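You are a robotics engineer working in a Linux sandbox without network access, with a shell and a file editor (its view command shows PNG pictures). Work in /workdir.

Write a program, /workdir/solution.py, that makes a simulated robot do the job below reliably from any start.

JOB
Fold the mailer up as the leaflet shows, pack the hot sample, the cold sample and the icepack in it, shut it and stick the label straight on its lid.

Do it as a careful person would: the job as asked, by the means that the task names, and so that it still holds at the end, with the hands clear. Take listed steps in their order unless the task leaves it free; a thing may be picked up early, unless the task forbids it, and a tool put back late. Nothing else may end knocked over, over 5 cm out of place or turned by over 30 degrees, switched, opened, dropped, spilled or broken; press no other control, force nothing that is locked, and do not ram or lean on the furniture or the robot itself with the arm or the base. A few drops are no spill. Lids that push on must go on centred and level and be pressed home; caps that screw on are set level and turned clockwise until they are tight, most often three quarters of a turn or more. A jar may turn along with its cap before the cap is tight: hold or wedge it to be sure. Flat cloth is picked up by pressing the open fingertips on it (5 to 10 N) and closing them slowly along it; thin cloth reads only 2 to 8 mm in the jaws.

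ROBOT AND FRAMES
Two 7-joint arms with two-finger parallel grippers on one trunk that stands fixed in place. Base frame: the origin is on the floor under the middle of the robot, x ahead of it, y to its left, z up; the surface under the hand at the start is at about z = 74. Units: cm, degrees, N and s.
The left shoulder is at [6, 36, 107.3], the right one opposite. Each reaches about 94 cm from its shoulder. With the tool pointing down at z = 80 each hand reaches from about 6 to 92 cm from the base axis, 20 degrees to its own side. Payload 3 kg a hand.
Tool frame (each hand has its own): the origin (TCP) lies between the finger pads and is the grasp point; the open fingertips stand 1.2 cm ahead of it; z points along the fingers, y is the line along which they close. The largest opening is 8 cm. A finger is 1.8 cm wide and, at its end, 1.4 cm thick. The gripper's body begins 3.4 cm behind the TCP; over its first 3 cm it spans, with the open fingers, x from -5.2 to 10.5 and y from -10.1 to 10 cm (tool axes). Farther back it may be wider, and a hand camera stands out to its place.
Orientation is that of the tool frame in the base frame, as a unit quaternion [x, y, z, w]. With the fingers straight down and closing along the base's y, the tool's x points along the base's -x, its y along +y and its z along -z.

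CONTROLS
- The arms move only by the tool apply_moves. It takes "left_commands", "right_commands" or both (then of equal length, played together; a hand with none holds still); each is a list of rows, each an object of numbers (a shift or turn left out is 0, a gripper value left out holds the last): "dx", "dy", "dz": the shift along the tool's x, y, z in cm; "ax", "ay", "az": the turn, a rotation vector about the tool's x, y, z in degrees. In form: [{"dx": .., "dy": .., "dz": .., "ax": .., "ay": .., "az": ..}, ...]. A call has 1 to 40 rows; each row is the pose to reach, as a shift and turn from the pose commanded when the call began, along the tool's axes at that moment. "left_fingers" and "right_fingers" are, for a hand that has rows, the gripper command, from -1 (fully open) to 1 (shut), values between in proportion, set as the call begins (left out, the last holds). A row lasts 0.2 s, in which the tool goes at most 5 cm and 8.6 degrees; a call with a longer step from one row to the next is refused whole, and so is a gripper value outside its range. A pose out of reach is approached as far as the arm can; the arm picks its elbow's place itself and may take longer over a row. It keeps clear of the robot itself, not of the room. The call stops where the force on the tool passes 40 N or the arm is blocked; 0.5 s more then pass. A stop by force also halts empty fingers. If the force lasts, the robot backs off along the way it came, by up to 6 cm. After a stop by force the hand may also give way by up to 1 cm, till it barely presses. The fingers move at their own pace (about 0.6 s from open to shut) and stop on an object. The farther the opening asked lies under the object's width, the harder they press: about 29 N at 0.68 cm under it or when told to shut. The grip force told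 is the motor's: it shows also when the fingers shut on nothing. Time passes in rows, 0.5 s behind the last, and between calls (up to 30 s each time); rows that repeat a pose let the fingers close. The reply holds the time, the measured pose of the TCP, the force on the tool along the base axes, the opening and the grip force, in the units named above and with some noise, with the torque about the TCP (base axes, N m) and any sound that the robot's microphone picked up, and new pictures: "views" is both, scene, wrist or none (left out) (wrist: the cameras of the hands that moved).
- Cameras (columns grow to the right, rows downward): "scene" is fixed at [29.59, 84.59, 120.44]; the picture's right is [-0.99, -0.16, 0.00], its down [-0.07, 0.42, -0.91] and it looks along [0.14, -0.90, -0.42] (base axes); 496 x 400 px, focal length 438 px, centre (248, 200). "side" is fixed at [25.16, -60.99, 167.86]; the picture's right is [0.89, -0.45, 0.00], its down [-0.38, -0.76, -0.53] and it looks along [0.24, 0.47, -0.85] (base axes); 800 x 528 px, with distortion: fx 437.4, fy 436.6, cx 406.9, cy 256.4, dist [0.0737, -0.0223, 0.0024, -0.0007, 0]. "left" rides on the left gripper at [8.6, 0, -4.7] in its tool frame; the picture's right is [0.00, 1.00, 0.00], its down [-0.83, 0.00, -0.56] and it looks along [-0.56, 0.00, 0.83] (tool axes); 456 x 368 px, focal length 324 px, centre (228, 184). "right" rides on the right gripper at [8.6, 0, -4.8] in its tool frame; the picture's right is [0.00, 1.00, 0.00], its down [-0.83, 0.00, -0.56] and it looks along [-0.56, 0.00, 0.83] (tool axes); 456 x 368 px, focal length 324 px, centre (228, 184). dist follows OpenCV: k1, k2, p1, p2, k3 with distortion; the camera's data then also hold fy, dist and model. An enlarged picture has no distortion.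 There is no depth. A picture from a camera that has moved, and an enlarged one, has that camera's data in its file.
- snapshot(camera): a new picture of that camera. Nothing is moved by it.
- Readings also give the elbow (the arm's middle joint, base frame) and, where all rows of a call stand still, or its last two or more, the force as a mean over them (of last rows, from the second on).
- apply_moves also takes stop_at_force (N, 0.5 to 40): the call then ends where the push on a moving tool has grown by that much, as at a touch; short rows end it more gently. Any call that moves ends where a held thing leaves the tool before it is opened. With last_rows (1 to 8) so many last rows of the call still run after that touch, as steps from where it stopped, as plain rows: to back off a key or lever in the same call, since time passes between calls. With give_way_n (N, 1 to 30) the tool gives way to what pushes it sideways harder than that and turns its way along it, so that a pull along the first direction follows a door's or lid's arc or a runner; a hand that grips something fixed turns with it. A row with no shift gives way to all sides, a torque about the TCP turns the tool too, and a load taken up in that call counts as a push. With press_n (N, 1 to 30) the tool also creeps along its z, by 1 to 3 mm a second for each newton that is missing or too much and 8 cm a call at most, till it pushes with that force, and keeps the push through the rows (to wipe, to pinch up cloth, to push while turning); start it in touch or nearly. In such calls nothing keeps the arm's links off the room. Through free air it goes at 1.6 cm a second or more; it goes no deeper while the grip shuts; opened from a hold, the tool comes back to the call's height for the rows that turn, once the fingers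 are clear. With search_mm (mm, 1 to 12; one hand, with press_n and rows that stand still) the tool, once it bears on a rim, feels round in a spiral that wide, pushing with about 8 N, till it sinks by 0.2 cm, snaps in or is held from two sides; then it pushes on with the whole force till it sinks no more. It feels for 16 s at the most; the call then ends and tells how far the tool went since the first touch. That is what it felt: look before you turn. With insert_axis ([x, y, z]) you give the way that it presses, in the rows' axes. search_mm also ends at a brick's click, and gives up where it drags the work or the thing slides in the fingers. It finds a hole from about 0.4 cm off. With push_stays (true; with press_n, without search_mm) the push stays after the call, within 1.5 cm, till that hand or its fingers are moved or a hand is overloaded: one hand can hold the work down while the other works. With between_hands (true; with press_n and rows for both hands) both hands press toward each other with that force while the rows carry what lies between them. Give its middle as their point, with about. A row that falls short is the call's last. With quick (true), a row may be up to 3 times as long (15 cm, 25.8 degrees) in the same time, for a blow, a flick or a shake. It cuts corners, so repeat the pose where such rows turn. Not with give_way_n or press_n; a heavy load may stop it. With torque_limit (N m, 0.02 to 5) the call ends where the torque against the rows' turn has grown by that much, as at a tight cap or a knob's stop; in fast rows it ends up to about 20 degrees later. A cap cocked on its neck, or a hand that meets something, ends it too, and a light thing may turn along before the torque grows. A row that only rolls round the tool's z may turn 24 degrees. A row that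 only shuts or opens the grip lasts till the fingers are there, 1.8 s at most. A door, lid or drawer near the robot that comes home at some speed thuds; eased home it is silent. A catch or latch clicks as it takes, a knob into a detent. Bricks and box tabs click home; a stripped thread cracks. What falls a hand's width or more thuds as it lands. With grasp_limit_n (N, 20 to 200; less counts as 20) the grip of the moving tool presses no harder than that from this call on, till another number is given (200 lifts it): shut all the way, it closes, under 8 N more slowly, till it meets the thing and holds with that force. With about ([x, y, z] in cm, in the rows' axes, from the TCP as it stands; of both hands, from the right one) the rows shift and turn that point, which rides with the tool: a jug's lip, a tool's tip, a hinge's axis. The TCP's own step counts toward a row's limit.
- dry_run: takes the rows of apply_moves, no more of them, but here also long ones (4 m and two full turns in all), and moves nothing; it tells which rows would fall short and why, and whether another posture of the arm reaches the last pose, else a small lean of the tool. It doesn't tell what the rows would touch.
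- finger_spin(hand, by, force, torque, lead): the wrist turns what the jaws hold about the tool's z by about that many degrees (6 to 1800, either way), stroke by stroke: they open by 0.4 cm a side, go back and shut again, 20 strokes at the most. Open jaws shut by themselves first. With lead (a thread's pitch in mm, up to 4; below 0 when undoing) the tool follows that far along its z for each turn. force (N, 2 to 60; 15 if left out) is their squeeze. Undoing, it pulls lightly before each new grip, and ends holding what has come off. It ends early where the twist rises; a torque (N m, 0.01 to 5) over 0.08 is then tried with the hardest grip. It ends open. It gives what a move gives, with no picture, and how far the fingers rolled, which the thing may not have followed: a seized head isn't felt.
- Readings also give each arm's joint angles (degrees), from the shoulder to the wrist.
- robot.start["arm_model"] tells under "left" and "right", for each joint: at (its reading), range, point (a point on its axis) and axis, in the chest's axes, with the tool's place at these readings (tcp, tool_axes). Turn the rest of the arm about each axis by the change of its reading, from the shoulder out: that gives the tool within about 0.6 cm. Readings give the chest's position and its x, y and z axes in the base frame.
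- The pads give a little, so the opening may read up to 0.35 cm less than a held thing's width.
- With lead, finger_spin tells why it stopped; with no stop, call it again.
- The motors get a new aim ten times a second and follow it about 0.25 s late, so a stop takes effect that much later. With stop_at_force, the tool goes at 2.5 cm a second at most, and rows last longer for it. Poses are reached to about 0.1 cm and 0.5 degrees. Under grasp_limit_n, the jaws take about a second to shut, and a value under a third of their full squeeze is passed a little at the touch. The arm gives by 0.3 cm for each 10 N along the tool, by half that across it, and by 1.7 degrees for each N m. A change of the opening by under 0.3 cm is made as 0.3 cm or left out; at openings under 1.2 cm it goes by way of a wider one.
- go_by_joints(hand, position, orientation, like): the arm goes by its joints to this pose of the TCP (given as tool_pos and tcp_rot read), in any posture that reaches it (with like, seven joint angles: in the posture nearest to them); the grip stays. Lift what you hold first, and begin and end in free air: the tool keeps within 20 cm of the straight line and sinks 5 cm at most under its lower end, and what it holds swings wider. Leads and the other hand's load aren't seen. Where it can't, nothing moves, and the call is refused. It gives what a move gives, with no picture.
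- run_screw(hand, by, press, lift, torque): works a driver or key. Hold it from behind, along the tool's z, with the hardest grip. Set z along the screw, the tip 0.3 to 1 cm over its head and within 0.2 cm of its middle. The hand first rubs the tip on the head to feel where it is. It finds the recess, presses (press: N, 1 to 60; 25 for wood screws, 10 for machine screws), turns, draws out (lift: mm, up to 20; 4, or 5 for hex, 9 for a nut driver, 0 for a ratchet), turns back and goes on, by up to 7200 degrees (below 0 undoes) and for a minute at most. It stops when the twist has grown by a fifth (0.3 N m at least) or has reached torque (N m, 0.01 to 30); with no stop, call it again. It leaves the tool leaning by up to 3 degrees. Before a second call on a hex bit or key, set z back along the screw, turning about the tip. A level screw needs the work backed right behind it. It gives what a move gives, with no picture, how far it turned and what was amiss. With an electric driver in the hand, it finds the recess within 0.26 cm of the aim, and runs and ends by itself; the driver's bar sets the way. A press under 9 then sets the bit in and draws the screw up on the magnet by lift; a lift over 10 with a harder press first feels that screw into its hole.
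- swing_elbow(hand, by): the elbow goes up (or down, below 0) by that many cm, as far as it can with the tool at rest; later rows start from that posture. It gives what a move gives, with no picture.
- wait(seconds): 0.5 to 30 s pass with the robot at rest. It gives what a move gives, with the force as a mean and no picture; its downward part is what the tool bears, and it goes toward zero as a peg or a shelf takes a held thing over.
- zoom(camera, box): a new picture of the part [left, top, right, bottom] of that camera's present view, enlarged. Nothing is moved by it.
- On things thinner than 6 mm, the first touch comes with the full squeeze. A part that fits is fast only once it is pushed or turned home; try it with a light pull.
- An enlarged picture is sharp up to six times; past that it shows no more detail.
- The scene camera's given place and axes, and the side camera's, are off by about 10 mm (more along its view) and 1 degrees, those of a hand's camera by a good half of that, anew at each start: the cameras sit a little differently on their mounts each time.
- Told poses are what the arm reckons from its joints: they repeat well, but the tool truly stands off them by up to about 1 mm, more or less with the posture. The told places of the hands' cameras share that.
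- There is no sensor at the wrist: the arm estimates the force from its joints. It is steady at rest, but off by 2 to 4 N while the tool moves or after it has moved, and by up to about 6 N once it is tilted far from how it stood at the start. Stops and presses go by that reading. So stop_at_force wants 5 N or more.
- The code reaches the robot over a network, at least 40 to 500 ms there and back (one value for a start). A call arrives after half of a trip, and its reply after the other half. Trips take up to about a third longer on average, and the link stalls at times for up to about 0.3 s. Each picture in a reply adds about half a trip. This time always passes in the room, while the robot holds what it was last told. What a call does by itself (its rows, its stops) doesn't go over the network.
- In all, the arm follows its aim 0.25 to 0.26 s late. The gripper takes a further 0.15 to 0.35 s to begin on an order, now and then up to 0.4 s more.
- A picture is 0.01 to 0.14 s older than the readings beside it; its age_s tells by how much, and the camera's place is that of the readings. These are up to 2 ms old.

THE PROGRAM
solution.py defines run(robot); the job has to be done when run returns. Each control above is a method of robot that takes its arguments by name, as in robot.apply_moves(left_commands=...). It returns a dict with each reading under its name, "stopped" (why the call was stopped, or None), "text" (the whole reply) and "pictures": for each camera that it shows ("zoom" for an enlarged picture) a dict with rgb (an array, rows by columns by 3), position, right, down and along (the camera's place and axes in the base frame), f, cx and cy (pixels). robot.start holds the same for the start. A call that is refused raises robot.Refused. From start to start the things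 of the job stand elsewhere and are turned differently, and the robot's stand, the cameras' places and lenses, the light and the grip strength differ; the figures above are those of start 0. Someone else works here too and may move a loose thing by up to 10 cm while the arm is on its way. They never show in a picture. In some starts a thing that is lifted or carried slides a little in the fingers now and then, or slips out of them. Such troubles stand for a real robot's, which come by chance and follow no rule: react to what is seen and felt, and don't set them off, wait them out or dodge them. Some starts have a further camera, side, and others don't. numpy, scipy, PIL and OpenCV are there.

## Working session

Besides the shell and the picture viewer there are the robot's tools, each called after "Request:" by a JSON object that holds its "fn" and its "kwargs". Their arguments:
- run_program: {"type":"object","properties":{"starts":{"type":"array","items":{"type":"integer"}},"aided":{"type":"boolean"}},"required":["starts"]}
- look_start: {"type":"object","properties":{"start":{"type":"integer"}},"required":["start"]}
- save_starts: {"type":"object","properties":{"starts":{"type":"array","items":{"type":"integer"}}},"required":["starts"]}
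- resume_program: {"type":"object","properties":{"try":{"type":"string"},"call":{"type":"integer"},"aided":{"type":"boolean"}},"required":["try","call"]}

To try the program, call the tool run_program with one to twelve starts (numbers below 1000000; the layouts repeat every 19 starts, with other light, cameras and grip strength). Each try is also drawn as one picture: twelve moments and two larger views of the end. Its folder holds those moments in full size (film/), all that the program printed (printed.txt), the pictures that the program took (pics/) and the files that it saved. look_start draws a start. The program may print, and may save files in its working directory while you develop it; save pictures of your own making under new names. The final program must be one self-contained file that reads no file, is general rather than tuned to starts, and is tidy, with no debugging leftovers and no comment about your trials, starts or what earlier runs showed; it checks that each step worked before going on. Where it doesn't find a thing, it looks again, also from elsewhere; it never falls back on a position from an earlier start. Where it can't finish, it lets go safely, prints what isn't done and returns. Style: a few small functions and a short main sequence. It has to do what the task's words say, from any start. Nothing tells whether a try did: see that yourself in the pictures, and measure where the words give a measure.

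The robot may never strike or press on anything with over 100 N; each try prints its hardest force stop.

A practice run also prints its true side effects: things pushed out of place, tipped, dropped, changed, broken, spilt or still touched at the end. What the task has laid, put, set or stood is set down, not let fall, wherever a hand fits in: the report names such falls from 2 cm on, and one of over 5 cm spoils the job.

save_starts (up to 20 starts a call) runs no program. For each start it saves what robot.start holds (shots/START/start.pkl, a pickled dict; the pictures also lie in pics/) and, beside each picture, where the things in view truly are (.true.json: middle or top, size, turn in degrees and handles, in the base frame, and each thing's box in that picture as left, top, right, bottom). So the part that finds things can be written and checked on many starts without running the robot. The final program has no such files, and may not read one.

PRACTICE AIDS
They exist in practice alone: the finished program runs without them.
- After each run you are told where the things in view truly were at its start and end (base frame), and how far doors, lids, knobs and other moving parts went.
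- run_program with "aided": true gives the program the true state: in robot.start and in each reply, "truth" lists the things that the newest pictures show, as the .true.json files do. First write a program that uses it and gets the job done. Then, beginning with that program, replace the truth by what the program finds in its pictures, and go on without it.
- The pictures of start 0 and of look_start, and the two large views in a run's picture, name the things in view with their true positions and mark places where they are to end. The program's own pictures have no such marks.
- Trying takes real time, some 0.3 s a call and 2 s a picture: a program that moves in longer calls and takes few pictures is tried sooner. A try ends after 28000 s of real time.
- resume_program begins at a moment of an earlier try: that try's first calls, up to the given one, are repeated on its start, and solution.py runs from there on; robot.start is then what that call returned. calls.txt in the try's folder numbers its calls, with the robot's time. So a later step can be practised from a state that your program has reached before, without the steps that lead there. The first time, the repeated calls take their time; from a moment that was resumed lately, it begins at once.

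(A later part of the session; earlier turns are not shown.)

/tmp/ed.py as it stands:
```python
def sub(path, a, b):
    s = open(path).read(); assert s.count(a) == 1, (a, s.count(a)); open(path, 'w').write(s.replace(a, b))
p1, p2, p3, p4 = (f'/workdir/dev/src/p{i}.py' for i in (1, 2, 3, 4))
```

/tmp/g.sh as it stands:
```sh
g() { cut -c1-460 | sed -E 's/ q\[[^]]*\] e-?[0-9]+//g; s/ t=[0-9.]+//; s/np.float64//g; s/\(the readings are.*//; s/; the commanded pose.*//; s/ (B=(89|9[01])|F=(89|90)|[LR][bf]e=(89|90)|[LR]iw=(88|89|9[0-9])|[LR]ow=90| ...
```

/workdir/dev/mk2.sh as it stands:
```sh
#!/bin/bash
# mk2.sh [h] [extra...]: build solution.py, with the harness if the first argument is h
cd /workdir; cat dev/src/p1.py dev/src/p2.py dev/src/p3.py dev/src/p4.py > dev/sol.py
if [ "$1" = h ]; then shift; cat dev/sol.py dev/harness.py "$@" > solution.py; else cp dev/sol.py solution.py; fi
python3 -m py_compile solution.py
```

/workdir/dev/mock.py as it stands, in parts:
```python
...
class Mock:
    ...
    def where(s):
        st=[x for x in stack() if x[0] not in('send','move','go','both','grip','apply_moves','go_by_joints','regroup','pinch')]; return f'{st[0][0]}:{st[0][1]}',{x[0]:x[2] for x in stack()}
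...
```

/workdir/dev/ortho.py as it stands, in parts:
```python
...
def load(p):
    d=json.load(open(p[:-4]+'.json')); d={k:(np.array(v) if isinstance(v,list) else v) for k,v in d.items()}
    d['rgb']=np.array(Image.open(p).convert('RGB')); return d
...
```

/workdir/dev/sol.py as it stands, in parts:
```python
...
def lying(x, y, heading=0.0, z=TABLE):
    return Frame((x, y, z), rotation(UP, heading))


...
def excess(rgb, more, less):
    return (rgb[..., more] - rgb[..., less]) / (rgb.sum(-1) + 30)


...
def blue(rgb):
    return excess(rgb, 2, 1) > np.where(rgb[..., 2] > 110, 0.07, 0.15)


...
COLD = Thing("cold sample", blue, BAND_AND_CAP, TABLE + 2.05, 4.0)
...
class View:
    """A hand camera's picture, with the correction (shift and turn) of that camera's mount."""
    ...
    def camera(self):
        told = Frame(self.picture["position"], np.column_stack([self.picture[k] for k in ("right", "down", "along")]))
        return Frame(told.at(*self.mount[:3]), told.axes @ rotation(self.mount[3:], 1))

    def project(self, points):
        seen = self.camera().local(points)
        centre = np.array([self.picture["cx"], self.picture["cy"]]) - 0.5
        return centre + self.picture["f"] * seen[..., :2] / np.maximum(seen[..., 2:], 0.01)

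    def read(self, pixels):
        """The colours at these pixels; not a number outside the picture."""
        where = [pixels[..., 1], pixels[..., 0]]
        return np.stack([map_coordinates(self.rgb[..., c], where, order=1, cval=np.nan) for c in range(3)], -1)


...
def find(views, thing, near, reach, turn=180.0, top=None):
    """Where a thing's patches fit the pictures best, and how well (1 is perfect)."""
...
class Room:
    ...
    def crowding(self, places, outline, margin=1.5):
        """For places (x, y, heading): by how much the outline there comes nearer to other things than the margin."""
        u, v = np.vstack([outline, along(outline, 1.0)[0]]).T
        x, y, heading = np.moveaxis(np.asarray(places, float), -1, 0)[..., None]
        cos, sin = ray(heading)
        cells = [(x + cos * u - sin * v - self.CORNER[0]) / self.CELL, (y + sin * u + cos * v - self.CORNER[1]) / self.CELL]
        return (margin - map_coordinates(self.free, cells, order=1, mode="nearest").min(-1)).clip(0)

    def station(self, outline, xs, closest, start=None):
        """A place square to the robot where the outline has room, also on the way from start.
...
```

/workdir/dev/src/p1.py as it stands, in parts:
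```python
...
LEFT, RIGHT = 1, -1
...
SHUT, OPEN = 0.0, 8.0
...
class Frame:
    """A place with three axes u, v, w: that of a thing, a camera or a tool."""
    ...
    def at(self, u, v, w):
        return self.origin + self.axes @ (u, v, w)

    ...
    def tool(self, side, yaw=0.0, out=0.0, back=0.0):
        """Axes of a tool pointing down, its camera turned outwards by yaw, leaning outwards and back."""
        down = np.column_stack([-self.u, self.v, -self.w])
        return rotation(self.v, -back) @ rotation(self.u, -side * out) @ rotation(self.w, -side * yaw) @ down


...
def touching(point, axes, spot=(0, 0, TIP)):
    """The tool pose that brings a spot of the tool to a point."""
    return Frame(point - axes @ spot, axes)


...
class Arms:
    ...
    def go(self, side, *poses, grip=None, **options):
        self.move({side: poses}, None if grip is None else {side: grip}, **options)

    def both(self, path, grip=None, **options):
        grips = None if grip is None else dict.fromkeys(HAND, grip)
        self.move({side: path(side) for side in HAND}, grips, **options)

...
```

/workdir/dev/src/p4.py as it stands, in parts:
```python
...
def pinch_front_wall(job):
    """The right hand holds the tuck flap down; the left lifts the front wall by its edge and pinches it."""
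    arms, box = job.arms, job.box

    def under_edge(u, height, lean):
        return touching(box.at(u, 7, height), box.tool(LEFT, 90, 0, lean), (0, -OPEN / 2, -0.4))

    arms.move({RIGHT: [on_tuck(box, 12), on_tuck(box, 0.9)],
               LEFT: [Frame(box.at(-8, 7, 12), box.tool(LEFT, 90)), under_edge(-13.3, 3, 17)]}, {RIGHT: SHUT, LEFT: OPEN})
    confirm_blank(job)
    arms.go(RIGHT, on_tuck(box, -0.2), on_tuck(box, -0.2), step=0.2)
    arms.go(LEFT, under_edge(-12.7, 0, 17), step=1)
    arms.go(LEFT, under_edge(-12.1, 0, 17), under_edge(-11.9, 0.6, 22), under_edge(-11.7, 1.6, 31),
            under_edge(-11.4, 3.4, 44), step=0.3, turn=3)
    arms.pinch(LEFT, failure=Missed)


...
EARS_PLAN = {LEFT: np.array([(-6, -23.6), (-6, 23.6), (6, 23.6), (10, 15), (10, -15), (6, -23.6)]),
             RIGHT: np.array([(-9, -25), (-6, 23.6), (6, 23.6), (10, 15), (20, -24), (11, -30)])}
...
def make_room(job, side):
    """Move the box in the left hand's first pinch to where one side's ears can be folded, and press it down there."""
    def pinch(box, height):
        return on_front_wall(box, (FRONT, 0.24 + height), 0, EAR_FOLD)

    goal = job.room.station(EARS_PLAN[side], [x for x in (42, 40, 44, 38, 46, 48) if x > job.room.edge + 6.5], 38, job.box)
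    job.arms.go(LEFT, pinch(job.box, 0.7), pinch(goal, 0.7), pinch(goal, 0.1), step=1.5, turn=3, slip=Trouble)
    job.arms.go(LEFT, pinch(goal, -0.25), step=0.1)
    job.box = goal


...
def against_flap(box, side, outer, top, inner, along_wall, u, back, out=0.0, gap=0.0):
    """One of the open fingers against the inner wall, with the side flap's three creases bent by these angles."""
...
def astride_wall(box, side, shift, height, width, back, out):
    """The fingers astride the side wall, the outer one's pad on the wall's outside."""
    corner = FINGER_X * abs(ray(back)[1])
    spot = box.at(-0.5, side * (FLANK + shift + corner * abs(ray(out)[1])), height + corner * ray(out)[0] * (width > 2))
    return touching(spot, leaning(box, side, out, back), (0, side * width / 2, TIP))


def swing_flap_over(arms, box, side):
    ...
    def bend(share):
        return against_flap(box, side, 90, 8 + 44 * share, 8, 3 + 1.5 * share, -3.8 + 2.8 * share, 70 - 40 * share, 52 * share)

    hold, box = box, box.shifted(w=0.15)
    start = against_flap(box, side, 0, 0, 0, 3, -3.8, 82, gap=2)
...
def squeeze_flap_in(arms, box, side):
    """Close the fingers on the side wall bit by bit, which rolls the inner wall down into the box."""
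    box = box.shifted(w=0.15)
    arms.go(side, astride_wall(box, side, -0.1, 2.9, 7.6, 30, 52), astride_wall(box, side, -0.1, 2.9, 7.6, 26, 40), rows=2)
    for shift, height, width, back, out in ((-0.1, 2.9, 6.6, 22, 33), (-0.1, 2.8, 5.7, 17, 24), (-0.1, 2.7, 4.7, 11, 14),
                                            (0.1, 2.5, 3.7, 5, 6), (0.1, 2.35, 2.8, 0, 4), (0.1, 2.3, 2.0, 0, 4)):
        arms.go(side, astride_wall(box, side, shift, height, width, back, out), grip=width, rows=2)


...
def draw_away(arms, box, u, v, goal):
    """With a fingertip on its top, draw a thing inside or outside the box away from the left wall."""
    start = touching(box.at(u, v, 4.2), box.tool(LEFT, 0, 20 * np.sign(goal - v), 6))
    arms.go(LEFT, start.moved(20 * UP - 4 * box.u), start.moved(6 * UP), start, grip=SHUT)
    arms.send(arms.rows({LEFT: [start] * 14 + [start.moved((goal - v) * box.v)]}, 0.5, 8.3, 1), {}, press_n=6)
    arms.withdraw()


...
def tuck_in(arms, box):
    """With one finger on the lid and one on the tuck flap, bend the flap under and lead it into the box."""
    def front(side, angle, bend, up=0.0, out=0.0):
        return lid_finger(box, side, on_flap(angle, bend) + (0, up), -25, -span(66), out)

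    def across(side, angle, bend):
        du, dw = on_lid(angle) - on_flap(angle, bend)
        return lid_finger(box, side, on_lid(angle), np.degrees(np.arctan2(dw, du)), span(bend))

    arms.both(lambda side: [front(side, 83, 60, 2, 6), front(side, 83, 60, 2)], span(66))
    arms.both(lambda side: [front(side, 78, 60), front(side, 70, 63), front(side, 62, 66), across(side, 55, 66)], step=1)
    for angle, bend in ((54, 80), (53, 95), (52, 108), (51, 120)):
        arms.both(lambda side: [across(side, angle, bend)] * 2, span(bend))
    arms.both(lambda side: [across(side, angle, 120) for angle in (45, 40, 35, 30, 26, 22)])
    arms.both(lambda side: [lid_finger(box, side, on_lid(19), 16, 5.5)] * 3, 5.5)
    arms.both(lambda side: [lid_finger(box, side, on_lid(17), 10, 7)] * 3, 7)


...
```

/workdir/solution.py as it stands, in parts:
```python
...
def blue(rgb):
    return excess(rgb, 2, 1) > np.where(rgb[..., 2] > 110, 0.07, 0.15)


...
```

```bash
cd /workdir; python3 - <<'E'
exec(open('/tmp/ed.py').read())
sub(p3, '''        cells = [(x + cos * u - sin * v - self.CORNER[0]) / self.CELL, (y + sin * u + cos * v - self.CORNER[1]) / self.CELL]
''', '''        cells = np.array([x + cos * u - sin * v - self.CORNER[0], y + sin * u + cos * v - self.CORNER[1]]) / self.CELL
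''')
sub(p4, '''               LEFT: [Frame(box.at(-8, 7, 12), box.tool(LEFT, 90)), under_edge(-13.3, 3, 17)]}, {RIGHT: SHUT, LEFT: OPEN})
''', '''               LEFT: [Frame(box.at(-8, 7, 12), box.tool(LEFT, 90)), under_edge(-13.3, 3, 17)]},
              {RIGHT: SHUT, LEFT: OPEN})
''')
sub(p4, '''    goal = job.room.station(EARS_PLAN[side], [x for x in (42, 40, 44, 38, 46, 48) if x > job.room.edge + 6.5], 38, job.box)
''', '''    on_table = [x for x in (42, 40, 44, 38, 46, 48) if x > job.room.edge + 6.5]
    goal = job.room.station(EARS_PLAN[side], on_table, 38, job.box)
''')
sub(p4, '''        return against_flap(box, side, 90, 8 + 44 * share, 8, 3 + 1.5 * share, -3.8 + 2.8 * share, 70 - 40 * share, 52 * share)
''', '''        return against_flap(box, side, 90, 8 + 44 * share, 8, 3 + 1.5 * share, -3.8 + 2.8 * share,
                            70 - 40 * share, 52 * share)
''')
sub(p4, '''    arms.go(side, astride_wall(box, side, -0.1, 2.9, 7.6, 30, 52), astride_wall(box, side, -0.1, 2.9, 7.6, 26, 40), rows=2)
    for shift, height, width, back, out in ((-0.1, 2.9, 6.6, 22, 33), (-0.1, 2.8, 5.7, 17, 24), (-0.1, 2.7, 4.7, 11, 14),
                                            (0.1, 2.5, 3.7, 5, 6), (0.1, 2.35, 2.8, 0, 4), (0.1, 2.3, 2.0, 0, 4)):
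''', '''    stages = ((-0.1, 2.9, 6.6, 22, 33), (-0.1, 2.8, 5.7, 17, 24), (-0.1, 2.7, 4.7, 11, 14),
              (0.1, 2.5, 3.7, 5, 6), (0.1, 2.35, 2.8, 0, 4), (0.1, 2.3, 2.0, 0, 4))
    arms.go(side, *[astride_wall(box, side, -0.1, 2.9, 7.6, *lean) for lean in ((30, 52), (26, 40))], rows=2)
    for shift, height, width, back, out in stages:
''')
sub(p4, '''    arms.both(lambda side: [front(side, 78, 60), front(side, 70, 63), front(side, 62, 66), across(side, 55, 66)], step=1)
''', '''    arms.both(lambda side: [front(side, 78, 60), front(side, 70, 63), front(side, 62, 66), across(side, 55, 66)],
              step=1)
''')
sub(p4, '''    start = touching(box.at(u, v, 4.2), box.tool(LEFT, 0, 20 * np.sign(goal - v), 6))
''', '''    start = touching(box.at(u, v, 4.2), box.tool(LEFT, 0, 20 * np.sign(goal - v), 6))
''')
E
dev/mk2.sh; awk 'length>120{print FILENAME": "FNR": "length": "$0}' dev/src/p*.py; . /tmp/g.sh; for s in 29 37; do sed -n '/STEP 8 /,/STEP 10 /p' runs/111_start$s/log.txt | g 210 | grep -E -B1 "MISSED|find|draw" | grep -v "^--" | grep -vE "search|pick_up:9[0-9]+ .*o6.2" | cut -c1-200; done | head -40
```

```text
   find cold sample [47.99  9.98  8.  ] 0.37 err[  1.69 -33.22 -30.  ]
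   find cold sample [  46.12   43.14 -139.  ] 0.67 err[-0.18 -0.06  3.  ]
   find cold sample [  46.34   43.31 -142.  ] 0.85 err[0.04 0.11 0.  ]
170 pick_up:920 L* F[-1, 3, -1] o2.92/0 R F[0, 1, -1] o8.01/0 lid=-19 tuck=62 box[-0.1 -0.3  0.1] -0.2  !!['stopped in row 6 (left hand): the held thing left the tool
MISSED pack the cold sample it slipped from the fingers
  171 withdraw:245 L* F[-2, 2, -1] o4.42/0 R F[1, 0, 0] o8.01/0 lid=-19 tuck=62 box[-0.1 -0.3  0.1] -0.2  
  172 withdraw:245 L F[-2, 2, 0] o4.42/0 R* F[0, 0, 0] o8.01/0 lid=-19 tuck=62 box[-0.1 -0.3  0.1] -0.2  
   find cold sample [  45.71   42.68 -132.  ] 0.44 err[-0.19 -0.02  2.  ]
   find cold sample [  45.8    42.64 -131.  ] 0.46 err[-0.1  -0.06  3.  ]
   find cold sample [  45.7    42.72 -135.  ] 0.67 err[-0.2   0.02 -1.  ]
   find cold sample [  45.98   42.83 -134.  ] 0.84 err[0.08 0.13 0.  ]
   find icepack [50.8  37.39 42.  ] 0.88 err[-0.1   0.09  1.  ]
   find icepack [50.99 37.45 42.  ] 0.92 err[0.09 0.15 1.  ]
   find cold sample [65.13 37.45 17.  ] 0.59 err[ 0.23 -0.05  0.  ]
159 pick_up:908 L* F[-1, -1, -1] o6.19/0 R F[-1, -3, 0] o7.98/0 lid=-19 tuck=60 box[-0.2  0.1  0.1] 0.2  
   find cold sample [65.03 37.57 17.  ] 0.84 err[0.13 0.07 0.  ]
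167 put_in:932 L* F[-1, 0, -1] o2.9/0 R F[0, -2, -2] o7.98/0 tuck=60 box[-0.2  0.   0.1] 0.3  !!['stopped in row 1 (left hand): the held thing left the tool
MISSED pack the cold sample it slipped from the fingers
  168 withdraw:245 L* F[0, -1, -2] o4.41/0 R F[0, -2, 0] o7.98/0 tuck=60 box[-0.2  0.   0.1] 0.3  
  169 withdraw:245 L F[0, -1, -2] o4.41/0 R* F[-1, -1, -1] o7.98/0 tuck=60 box[-0.2  0.   0.1] 0.3  
   find cold sample [43.46 31.65  1.  ] 0.61 err[0.26 0.05 1.  ]
175 pick_up:908 L* F[-1, -1, -2] o6.19/0 R F[-2, -3, 1] o7.98/0 tuck=60 box[-0.2  0.   0.1] 0.3  
   find cold sample [42.97 31.6  -1.  ] 0.77 err[-0.23 -0.   -1.  ]
   find icepack [62.9 44.6 19. ] 0.87 err[ 0.1 -0.1 -1. ]
193 pick_up:908 L* F[-2, -1, -2] o6.19/0 R F[-1, -1, 1] o7.98/0 lid=-19 tuck=60 box[-0.2  0.1  0.1] 0.2  
   find icepack [62.82 44.78 19.  ] 0.94 err[ 0.02  0.08 -1.  ]
201 put_in:932 L* F[-2, 1, -2] o3.33/0 R F[0, -1, 0] o7.98/0 lid=-19 tuck=60 box[-0.2  0.1  0.1] 0.2  !!['stopped in row 7 (left hand): the held thing left the tool
MISSED pack the icepack it slipped from the fingers
  202 withdraw:245 L* F[0, 0, -2] o4.79/0 R F[0, -2, 1] o7.98/0 lid=-19 tuck=60 box[-0.2  0.1  0.1] 0.2  
  203 withdraw:245 L F[-2, -1, -2] o4.79/0 R* F[-1, 0, -1] o7.98/0 lid=-19 tuck=60 box[-0.2  0.1  0.1] 0.2  
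   find icepack [ 44.17  14.44 175.  ] 0.83 err[ 0.27  0.34 -1.  ]
209 draw_away:884 L* F[-1, 1, -1] o0.0/22 R F[-2, -2, 1] o7.98/0 lid=-19 tuck=60 box[-0.2  0.1  0.1] 0.2  
210 draw_away:885 L* F[-2, -6, 10] o0.0/23 R F[-2, -1, 1] o7.98/0 lid=-19 box[-0.2  0.1  0.1] 0.2  
211 withdraw:245 L* F[-1, 0, -2] o1.5/0 R F[-2, -1, 0] o7.98/0 lid=-19 box[-0.2  0.1  0.1] 0.2  
212 withdraw:245 L F[-1, 0, -2] o1.5/0 R* F[-2, -1, -2] o7.98/0 lid=-19 tuck=60 box[-0.2  0.1  0.1] 0.2  
MISSED pack the icepack the icepack lies too close to the box
  213 withdraw:245 L* F[-1, 0, -2] o3.01/0 R F[-1, -3, -1] o7.98/0 lid=-19 tuck=60 box[-0.2  0.1  0.1] 0.2  
  214 withdraw:245 L F[-1, 0, -2] o3.01/0 R* F[1, -2, -3] o7.98/0 lid=-19 tuck=60 box[-0.2  0.1  0.1] 0.2  
   find icepack [ 44.17  21.78 176.  ] 0.86 err[0.17 0.28 0.  ]
220 pick_up:908 L* F[0, 0, -1] o6.16/0 R F[-1, -2, 0] o7.98/0 lid=-19 box[-0.2  0.1  0.1] 0.2  
```

```bash
cd /workdir; python3 - <<'E'
import glob,re,numpy as np
from collections import defaultdict
T=defaultdict(list);F=defaultdict(list)
for d in sorted(glob.glob('runs/111_*')+glob.glob('runs/100_*')+glob.glob('runs/097_*')):
    L=open(d+'/log.txt').read().split('\n'); last=''
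    for l in L:
        m=re.match(r'\s+find (hot sample|cold sample|icepack|label) \[(.*)\] ([\d.]+) (?:err\[(.*)\])?',l)
        if m:
            e=np.array(m[4].split(),float) if m[4] else None
            kind='far' if 'search' in last else 'near'
            (T if e is not None and np.hypot(*e[:2])<1.5 else F)[m[1],kind].append((float(m[3]),d[5:].replace('start','')))
        elif re.match(r'\s+\d+ t=',l): last=l
for k in sorted(T): print(k,len(T[k]),'true lowest',sorted(T[k])[:6],'\n     false highest',sorted(F[k])[::-1][:4])
E
```

```text
('cold sample', 'far') 32 true lowest [(0.44, '111_29'), (0.46, '111_29'), (0.51, '111_25'), (0.54, '100_15'), (0.58, '100_15'), (0.59, '111_37')] 
     false highest [(0.37, '111_29'), (0.37, '111_25')]
('cold sample', 'near') 30 true lowest [(0.77, '111_37'), (0.81, '097_7'), (0.81, '100_15'), (0.81, '100_4'), (0.81, '111_28'), (0.82, '097_16')] 
     false highest []
('hot sample', 'far') 30 true lowest [(0.59, '100_14'), (0.62, '100_15'), (0.64, '097_0'), (0.65, '111_25'), (0.67, '097_7'), (0.67, '111_21')] 
     false highest [(0.14, '100_11'), (0.14, '100_11'), (0.14, '100_11'), (0.14, '100_11')]
('hot sample', 'near') 28 true lowest [(0.82, '100_3'), (0.82, '100_8'), (0.83, '097_0'), (0.83, '097_16'), (0.83, '097_2'), (0.83, '097_7')] 
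     false highest [(0.0, '100_11'), (0.0, '100_11')]
('icepack', 'far') 31 true lowest [(0.64, '111_25'), (0.65, '111_30'), (0.73, '100_18'), (0.73, '111_19'), (0.76, '100_8'), (0.8, '111_27')] 
     false highest []
('icepack', 'near') 30 true lowest [(0.88, '100_3'), (0.91, '097_7'), (0.91, '100_4'), (0.91, '100_8'), (0.91, '111_37'), (0.91, '111_37')] 
     false highest []
('label', 'far') 24 true lowest [(0.78, '111_25'), (0.82, '111_29'), (0.85, '097_1'), (0.85, '097_7'), (0.85, '100_17'), (0.85, '111_30')] 
     false highest []
('label', 'near') 48 true lowest [(0.82, '100_13'), (0.83, '111_30'), (0.84, '100_15'), (0.84, '111_25'), (0.85, '100_13'), (0.85, '111_25')] 
     false highest []
```

```bash
cd /workdir; cat > /tmp/cq.py <<'E'
import sys, json, glob, pickle, re
from PIL import Image
exec(open('/workdir/dev/sol.py').read())
def pic(p):
    j=json.load(open(p+'.json')); j['rgb']=np.array(Image.open(p+'.png').convert('RGB'))
    for k in ('position','right','down','along'): j[k]=np.array(j[k])
    return j
def far_views(run):
    S=pickle.load(open(f'/workdir/runs/{run}/steps.pkl','rb'))[1][0]
    for f in sorted(glob.glob(f'/workdir/runs/{run}/pics/*_left.json')):
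        j=json.load(open(f))
        if abs(j['along'][2]+0.996)<0.002 and 111<j['position'][2]<112.5 and j['position'][1]>10:
            yield f[-13:-5],View(pic(f[:-5]),S['gain'][1],S['mount'][1])
if __name__=='__main__':
  tiles=[]
  for run in ('111_start29','111_start25','100_start15'):
    n=0
    for name,v in far_views(run):
        c=v.camera().at(0,0,36); p,q=find([v],COLD,lying(*c[:2]),24)
        if q<0.56 and q>0.3 and n<2:
            n+=1; px=v.project(p.origin).astype(int); print(run,name,round(float(q),2),p.origin.round(1))
            x0,y0=np.clip(px-(50,50),0,(356,268))
            a=np.uint8(np.clip(v.rgb,0,255))[y0:y0+100,x0:x0+100]; b=np.uint8(255*blue(v.rgb))[y0:y0+100,x0:x0+100]
            tiles.append(cv2.resize(np.vstack([a,np.dstack([b]*3)]),None,fx=2.6,fy=2.6,interpolation=cv2.INTER_NEAREST))
  Image.fromarray(np.hstack(tiles)).save('/tmp/r.png')
E
python3 /tmp/cq.py
```

```text
111_start29 172_left 0.53 [46.  43.1 76. ]
111_start29 192_left 0.37 [48. 10. 76.]
111_start25 164_left 0.37 [47.9 10.1 76. ]
111_start25 183_left 0.37 [47.8 10.4 76. ]
100_start15 196_left 0.54 [49.6 43.9 76. ]
100_start15 212_left 0.35 [43.8  9.6 76. ]
```

View /tmp/r.png

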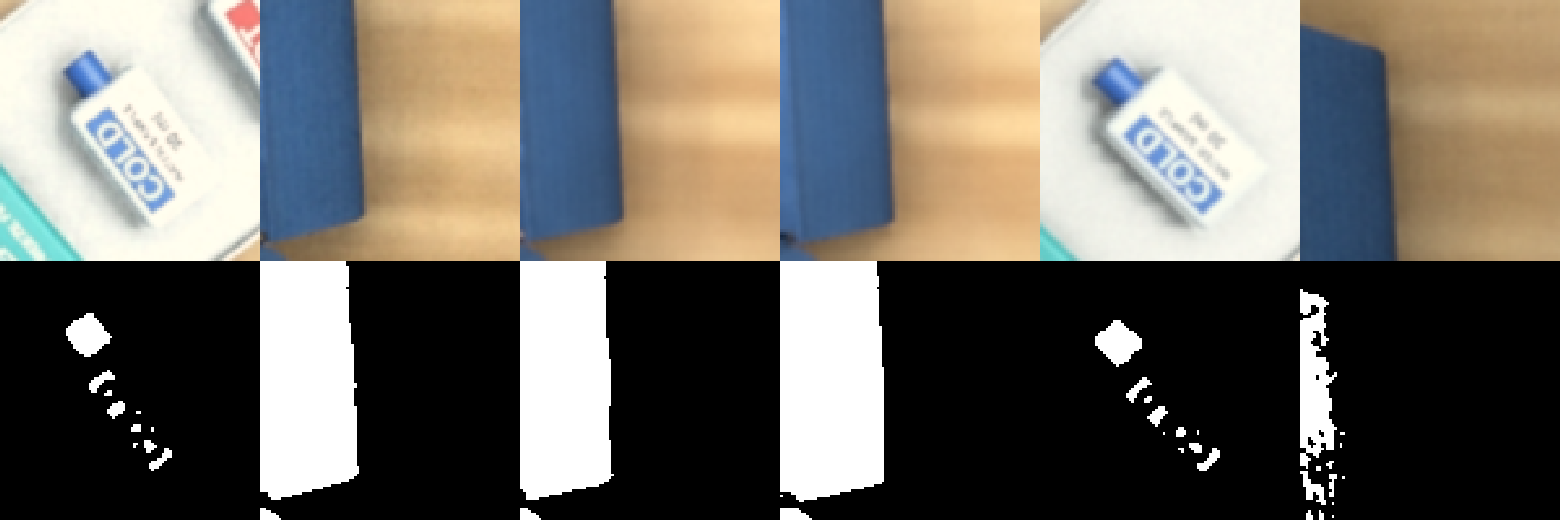

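```bash
cd /workdir; cat > /tmp/cq2.py <<'E'
exec(open('/tmp/cq.py').read().split("if __name__")[0])
from multiprocessing import Pool
TS=(0.07,0.055,0.045,0.035,0.025)
def one(run):
    out=[]
    try: views=list(far_views(run))
    except Exception as e: return out
    for name,v in views:
        c=v.camera().at(0,0,36); qs=[]
        for t in TS:
            COLD.colour=lambda rgb:excess(rgb,2,1)>np.where(rgb[...,2]>110,t,0.15)
            p,q=find([v],COLD,lying(*c[:2]),24); qs.append((round(float(q),2),p.y>17))
        out.append((run,name,qs))
    return out
runs=[d.split('/')[-1] for d in sorted(glob.glob('/workdir/runs/111_*')+glob.glob('/workdir/runs/100_*')+glob.glob('/workdir/runs/097_*'))]
R=sum(Pool(4).map(one,runs),[])
for i,t in enumerate(TS):
    true=sorted(r[2][i][0] for r in R if r[2][0][1] and r[2][0][0]>0.42)
    false=sorted((r[2][i][0] for r in R if not(r[2][0][1] and r[2][0][0]>0.42)),reverse=True)
    print(t,len(true),true[:8],np.median(true),'false',len(false),false[:8])
E
python3 /tmp/cq2.py
```

```text
0.07 68 [0.45, 0.46, 0.5, 0.51, 0.53, 0.54, 0.54, 0.56] 0.71 false 37 [0.55, 0.39, 0.39, 0.39, 0.38, 0.37, 0.37, 0.37]
0.055 68 [0.58, 0.59, 0.62, 0.64, 0.65, 0.67, 0.67, 0.67] 0.81 false 37 [0.55, 0.44, 0.43, 0.39, 0.39, 0.39, 0.38, 0.37]
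0.045 68 [0.6, 0.65, 0.67, 0.69, 0.69, 0.7, 0.73, 0.73] 0.885 false 37 [0.55, 0.55, 0.52, 0.49, 0.39, 0.39, 0.39, 0.38]
0.035 68 [0.6, 0.67, 0.67, 0.74, 0.74, 0.77, 0.79, 0.81] 0.92 false 37 [0.68, 0.64, 0.6, 0.55, 0.39, 0.39, 0.39, 0.38]
0.025 68 [0.6, 0.66, 0.67, 0.79, 0.82, 0.83, 0.84, 0.84] 0.91 false 37 [0.75, 0.72, 0.69, 0.55, 0.39, 0.39, 0.39, 0.38]
```

```bash
cd /workdir; cat >> /tmp/cq2.py <<'E'
for r in R:
    if not(r[2][0][1] and r[2][0][0]>0.42) and max(q for q,_ in r[2])>0.42: print(r[0],r[1],[(q,bool(b)) for q,b in r[2]])
E
python3 /tmp/cq2.py | tail -n +6; grep -h "find cold" runs/111_start25/log.txt runs/100_start11/log.txt runs/100_start15/log.txt
```

```text
100_start11 187_left [(0.55, False), (0.55, False), (0.55, False), (0.55, False), (0.55, False)]
111_start25 164_left [(0.37, False), (0.43, True), (0.52, True), (0.64, True), (0.72, True)]
111_start25 183_left [(0.37, False), (0.37, False), (0.49, True), (0.6, True), (0.69, True)]
111_start29 192_left [(0.37, False), (0.44, True), (0.55, True), (0.68, True), (0.75, True)]
   find cold sample [47.81 10.42  7.  ] 0.37 err[ -1.29 -27.78  88.  ]
   find cold sample [49.27 38.46 97.  ] 0.51 err[ 0.17  0.26 -2.  ]
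   find cold sample [49.16 38.57 98.  ] 0.83 err[ 0.06  0.37 -1.  ]
   find cold sample [  50.98   43.51 -135.  ] 0.58 err[-0.02 -0.09  2.  ]
   find cold sample [  51.14   43.65 -137.  ] 0.81 err[0.14 0.05 0.  ]
   find cold sample [  49.58   43.93 -132.  ] 0.54 err[ 0.08 -0.07  2.  ]
   find cold sample [  49.67   44.03 -135.  ] 0.82 err[ 0.17  0.03 -1.  ]
```

```bash
cd /workdir; python3 - <<'E'
exec(open('/tmp/ed.py').read())
sub(p2, '''110, 0.07, 0.15)''', '''110, 0.04, 0.15)''')
E
dev/mk2.sh; cp -r dev/src dev/src_113; grep -c "" solution.py; grep -nE "truth|pickle|open\(|say\(" solution.py
```

```text
1258
```

Request:
{"fn": "run_program", "kwargs": {"starts": [38,39,41,42,43,44,45,51,52,53,55,56]}}

```text
start 38: the program ran to its end; ended at 544 s after 273 calls; force stops 1, the hardest at 40 N; side effects: none; picture: runs/113_start38/film.png
truly, at the start (base frame, cm): mailer middle [39.8, -4.2, 74.1], turned -117.0 degrees; hot sample middle [46.4, 27.9, 75.2], turned 55.0 degrees; mailer inside top [40.1, -4.4, 74.3], turned -117.0 degrees; cold sample middle [40.1, 31.9, 75.2], turned 58.0 degrees; icepack middle [33.7, 35.8, 75.2], turned 61.0 degrees; label middle [46.7, -46.4, 81.5], turned -66.0 degrees; sample box leaflet middle [83.0, -6.5, 87.3], turned -77.0 degrees; mailer left inner wall middle [49.2, 13.9, 74.1], turned to 0.0 degrees (shut 90.0, open 0.0); sample tray middle [40.1, 31.9, 74.4], turned 58.0 degrees; mailer tuck flap middle [63.2, -16.4, 74.1], turned to -0.0 degrees (shut 90.0, open 0.0); mailer left wall top middle [47.6, 10.9, 74.1], turned to 0.0 degrees (shut 90.0, open 0.0); mailer lid middle [55.7, -12.5, 74.1], turned to -0.0 degrees (shut 90.0, open 0.0); mailer left outer wall middle [46.0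, 7.8, 74.1], turned to -0.0 degrees (shut 90.0, open 0.0); mailer left front ear middle [37.7, 11.1, 74.1], turned to -0.0 degrees (shut 90.0, open 0.0); mailer left lid wing middle [61.1, -2.3, 74.1], turned to 0.0 degrees (shut 90.0, open 0.0); mailer right lid wing middle [50.4, -22.7, 74.1], turned to 0.0 degrees (shut 90.0, open 0.0)
truly, at the end (base frame, cm): mailer middle [46.2, 0.2, 74.1], turned -90.0 degrees; hot sample middle [46.6, -4.8, 75.1], turned -178.0 degrees; mailer inside top [46.6, 0.2, 74.3], turned -90.0 degrees; cold sample middle [46.3, 0.3, 75.1], turned 178.0 degrees; icepack middle [46.1, 5.5, 75.1], turned 180.0 degrees; label middle [46.7, -1.4, 80.4], turned -91.0 degrees; mailer right wall top middle [46.1, -9.8, 80.5], turned to 84.8 degrees (shut 90.0, open 0.0); mailer left wall top middle [46.2, 10.3, 80.5], turned to 83.5 degrees (shut 90.0, open 0.0); mailer right outer wall middle [46.1, -10.1, 77.3], turned to 89.6 degrees (shut 90.0, open 0.0); mailer right lid wing middle [46.2, -8.4, 77.9], turned to 103.1 degrees (shut 90.0, open 0.0); mailer right front ear middle [42.8, -9.8, 77.2], turned to 89.5 degrees (shut 90.0, open 0.0); mailer right inner wall middle [46.1, -9.4, 77.4], turned to 94.5 degrees (shut 90.0, open 0.0); mailer left outer wall middle [46.2, 10.6, 77.3], turned to 89.6 degrees (shut 90.0, open 0.0); mailer left lid wing middle [46.3, 9.0, 77.9], turned to 100.0 degrees (shut 90.0, open 0.0); mailer left front ear middle [42.9, 10.3, 77.2], turned to 89.5 degrees (shut 90.0, open 0.0); mailer left inner wall middle [46.2, 9.9, 77.4], turned to 95.8 degrees (shut 90.0, open 0.0)
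truly, parts that move: mailer left inner wall turns from 90 (shut) to 0 (open) degrees: 0 at the start, -0.2 to 104.1 on the way, 95.8 at the end; mailer tuck flap turns from 90 (shut) to 0 (open) degrees: -0 at the start, -0.1 to 118.5 on the way, 88.1 at the end; mailer left wall top turns from 90 (shut) to 0 (open) degrees: 0 at the start, -0.4 to 99.4 on the way, 83.5 at the end; mailer lid turns from 90 (shut) to 0 (open) degrees: -0 at the start, -40.3 to 91.5 on the way, 91.5 at the end; mailer left outer wall turns from 90 (shut) to 0 (open) degrees: -0 at the start, -3.4 to 90.4 on the way, 89.6 at the end; mailer left front ear turns from 90 (shut) to 0 (open) degrees: -0 at the start, -0 to 166 on the way, 89.5 at the end; mailer left lid wing turns from 90 (shut) to 0 (open) degrees: 0 at the start, -0.7 to 172 on the way, 100 at the end; mailer right lid wing turns from 90 (shut) to 0 (open) degrees: 0 at the start, -0.3 to 172 on the way, 103.1 at the end

start 39: the program ran to its end; ended at 489 s after 253 calls; force stops 0; side effects: none; picture: runs/113_start39/film.png
truly, at the start (base frame, cm): mailer middle [55.2, 0.8, 74.1], turned -144.0 degrees; hot sample middle [47.3, 24.8, 75.2], turned -53.0 degrees; mailer inside top [55.5, 0.5, 74.3], turned -144.0 degrees; cold sample middle [53.1, 29.5, 75.2], turned -50.0 degrees; icepack middle [58.8, 34.3, 75.2], turned -47.0 degrees; label middle [56.6, -38.3, 81.5], turned -110.0 degrees; mailer right lid wing middle [56.4, -20.5, 74.1], turned to 0.0 degrees (shut 90.0, open 0.0); mailer right back ear middle [50.2, -13.8, 74.1], turned to 0.0 degrees (shut 90.0, open 0.0); sample tray middle [53.1, 29.5, 74.4], turned -50.0 degrees; mailer lid middle [65.7, -13.7, 74.1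], turned to -0.0 degrees (shut 90.0, open 0.0); label feeder middle [59.8, -39.4, 77.7], turned -110.0 degrees; mailer back wall middle [60.5, -6.5, 74.1], turned to -0.0 degrees (shut 90.0, open 0.0); mailer right outer wall middle [44.3, -7.1, 74.1], turned to -0.0 degrees (shut 90.0, open 0.0); mailer right wall top middle [41.4, -9.1, 74.1], turned to 0.0 degrees (shut 90.0, open 0.0); mailer tuck flap middle [70.7, -20.7, 74.1], turned to -0.0 degrees (shut 90.0, open 0.0); mailer right inner wall middle [38.7, -11.1, 74.1], turned to 0.0 degrees (shut 90.0, open 0.0)
truly, at the end (base frame, cm): mailer middle [47.0, -2.3, 74.1], turned -91.0 degrees; hot sample middle [47.1, -7.2, 75.1], turned -1.0 degrees; mailer inside top [47.4, -2.3, 74.3], turned -91.0 degrees; cold sample middle [47.3, -2.1, 75.1], turned 0.0 degrees; icepack middle [46.9, 3.0, 75.1], turned -1.0 degrees; label middle [46.9, -4.2, 80.5], turned -90.0 degrees; mailer left wall top middle [47.1, 7.8, 80.5], turned to 86.4 degrees (shut 90.0, open 0.0); mailer right wall top middle [46.9, -12.3, 80.4], turned to 91.3 degrees (shut 90.0, open 0.0); mailer left outer wall middle [47.1, 8.1, 77.3], turned to 89.6 degrees (shut 90.0, open 0.0); mailer right outer wall middle [46.9, -12.6, 77.3], turned to 89.6 degrees (shut 90.0, open 0.0); mailer left front ear middle [43.8, 7.8, 77.2], turned to 89.5 degrees (shut 90.0, open 0.0); mailer left lid wing middle [47.1, 6.5, 77.9], turned to 100.5 degrees (shut 90.0, open 0.0); mailer right front ear middle [43.6, -12.2, 77.2], turned to 89.5 degrees (shut 90.0, open 0.0); mailer left inner wall middle [47.1, 7.4, 77.4], turned to 92.9 degrees (shut 90.0, open 0.0); mailer right lid wing middle [47.0, -10.9, 77.9], turned to 103.1 degrees (shut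 90.0, open 0.0); mailer right inner wall middle [46.9, -11.9, 77.3], turned to 88.0 degrees (shut 90.0, open 0.0)
truly, parts that move: mailer right lid wing turns from 90 (shut) to 0 (open) degrees: 0 at the start, -1.5 to 172 on the way, 103.1 at the end; mailer right back ear turns from 90 (shut) to 0 (open) degrees: 0 at the start, 0 to 160.9 on the way, 89.5 at the end; mailer lid turns from 90 (shut) to 0 (open) degrees: -0 at the start, -40.6 to 91.5 on the way, 91.3 at the end; mailer back wall turns from 90 (shut) to 0 (open) degrees: -0 at the start, -0 to 137.8 on the way, 91 at the end; mailer right outer wall turns from 90 (shut) to 0 (open) degrees: -0 at the start, -0.6 to 90.4 on the way, 89.6 at the end; mailer right wall top turns from 90 (shut) to 0 (open) degrees: 0 at the start, 0 to 99.5 on the way, 91.3 at the end; mailer tuck flap turns from 90 (shut) to 0 (open) degrees: -0 at the start, -1.1 to 118.8 on the way, 88.3 at the end; mailer right inner wall turns from 90 (shut) to 0 (open) degrees: 0 at the start, 0 to 105.2 on the way, 88 at the end

start 41: the program ran to its end; ended at 347 s after 162 calls; force stops 0; side effects: none; picture: runs/113_start41/film.png
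truly, at the start (base frame, cm): mailer middle [50.0, 1.9, 74.1], turned -124.0 degrees; hot sample middle [54.6, 34.7, 75.2], turned 76.0 degrees; mailer inside top [50.3, 1.7, 74.3], turned -124.0 degrees; cold sample middle [47.2, 36.1, 75.2], turned 79.0 degrees; icepack middle [39.9, 37.5, 75.2], turned 82.0 degrees; label middle [58.4, -32.2, 81.5], turned -110.0 degrees; sample tray middle [47.2, 36.1, 74.4], turned 79.0 degrees; mailer right lid wing middle [58.6, -17.7, 74.1], turned to 0.0 degrees (shut 90.0, open 0.0); mailer lid middle [64.9, -8.0, 74.1], turned to -0.0 degrees (shut 90.0, open 0.0); label feeder middle [61.5, -33.3, 77.7], turned -110.0 degrees; mailer right back ear middle [50.4, -13.5, 74.1], turned to 0.0 degrees (shut 90.0, open 0.0); mailer tuck flap middle [72.0, -12.7, 74.1], turned to -0.0 degrees (shut 90.0, open 0.0); mailer back wall middle [57.5, -3.1, 74.1], turned to -0.0 degrees (shut 90.0, open 0.0); mailer left front ear middle [49.5, 17.4, 74.1], turned to -0.0 degrees (shut 90.0, open 0.0); mailer left inner wall middle [61.3, 18.9, 74.1], turned to 0.0 degrees (shut 90.0, open 0.0); mailer right outer wall middle [42.5, -9.3, 74.1], turned to -0.0 degrees (shut 90.0, open 0.0)
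truly, at the end (base frame, cm): mailer middle [46.0, 0.1, 74.1], turned -90.0 degrees; hot sample middle [52.6, 37.0, 75.2], turned 76.0 degrees; mailer inside top [46.4, 0.1, 74.3], turned -90.0 degrees; cold sample middle [47.2, 36.1, 75.2], turned 80.0 degrees; icepack middle [39.9, 37.5, 75.2], turned 82.0 degrees; label middle [58.4, -32.2, 81.5], turned -110.0 degrees; sample tray middle [47.3, 36.1, 74.4], turned 79.0 degrees; mailer left lid wing middle [53.9, 11.7, 85.9], turned to 0.3 degrees (shut 90.0, open 0.0); mailer right lid wing middle [53.9, -11.4, 85.9], turned to 0.1 degrees (shut 90.0, open 0.0); mailer left wall top middle [46.0, 10.2, 80.5], turned to 81.3 degrees (shut 90.0, open 0.0); mailer left back ear middle [49.3, 10.1, 77.2], turned to 89.5 degrees (shut 90.0, open 0.0); mailer left outer wall middle [46.0, 10.5, 77.3], turned to 89.6 degrees (shut 90.0, open 0.0); mailer tuck flap middle [54.0, 0.1, 93.4], turned to 60.8 degrees (shut 90.0, open 0.0); mailer left inner wall middle [46.0, 9.8, 77.5], turned to 98.0 degrees (shut 90.0, open 0.0); mailer left front ear middle [42.7, 10.2, 77.2], turned to 89.5 degrees (shut 90.0, open 0.0); mailer right wall top middle [45.9, -9.9, 80.5], turned to 82.2 degrees (shut 90.0, open 0.0)
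truly, parts that move: mailer right lid wing turns from 90 (shut) to 0 (open) degrees: 0 at the start, -1.2 to 0.1 on the way, 0.1 at the end; mailer lid turns from 90 (shut) to 0 (open) degrees: -0 at the start, -39.9 to 5 on the way, -18.9 at the end; mailer right back ear turns from 90 (shut) to 0 (open) degrees: 0 at the start, 0 to 156.3 on the way, 89.5 at the end; mailer tuck flap turns from 90 (shut) to 0 (open) degrees: -0 at the start, -0.2 to 118.4 on the way, 60.8 at the end; mailer back wall turns from 90 (shut) to 0 (open) degrees: -0 at the start, -0 to 138 on the way, 89.2 at the end; mailer left front ear turns from 90 (shut) to 0 (open) degrees: -0 at the start, -0 to 168.3 on the way, 89.5 at the end; mailer left inner wall turns from 90 (shut) to 0 (open) degrees: 0 at the start, 0 to 109.2 on the way, 98 at the end; mailer right outer wall turns from 90 (shut) to 0 (open) degrees: -0 at the start, -0.9 to 90.4 on the way, 89.6 at the end
Could not pack the hot sample: the fingers did not get down beside the hot sample. Not done: pack the hot sample, pack the cold sample, pack the icepack, crease the wings, bend the lid forward, shut the lid, peel off the label, stick the label on, press the label on.

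start 42: the program ran to its end; ended at 569 s after 252 calls; force stops 0; side effects: none; picture: runs/113_start42/film.png
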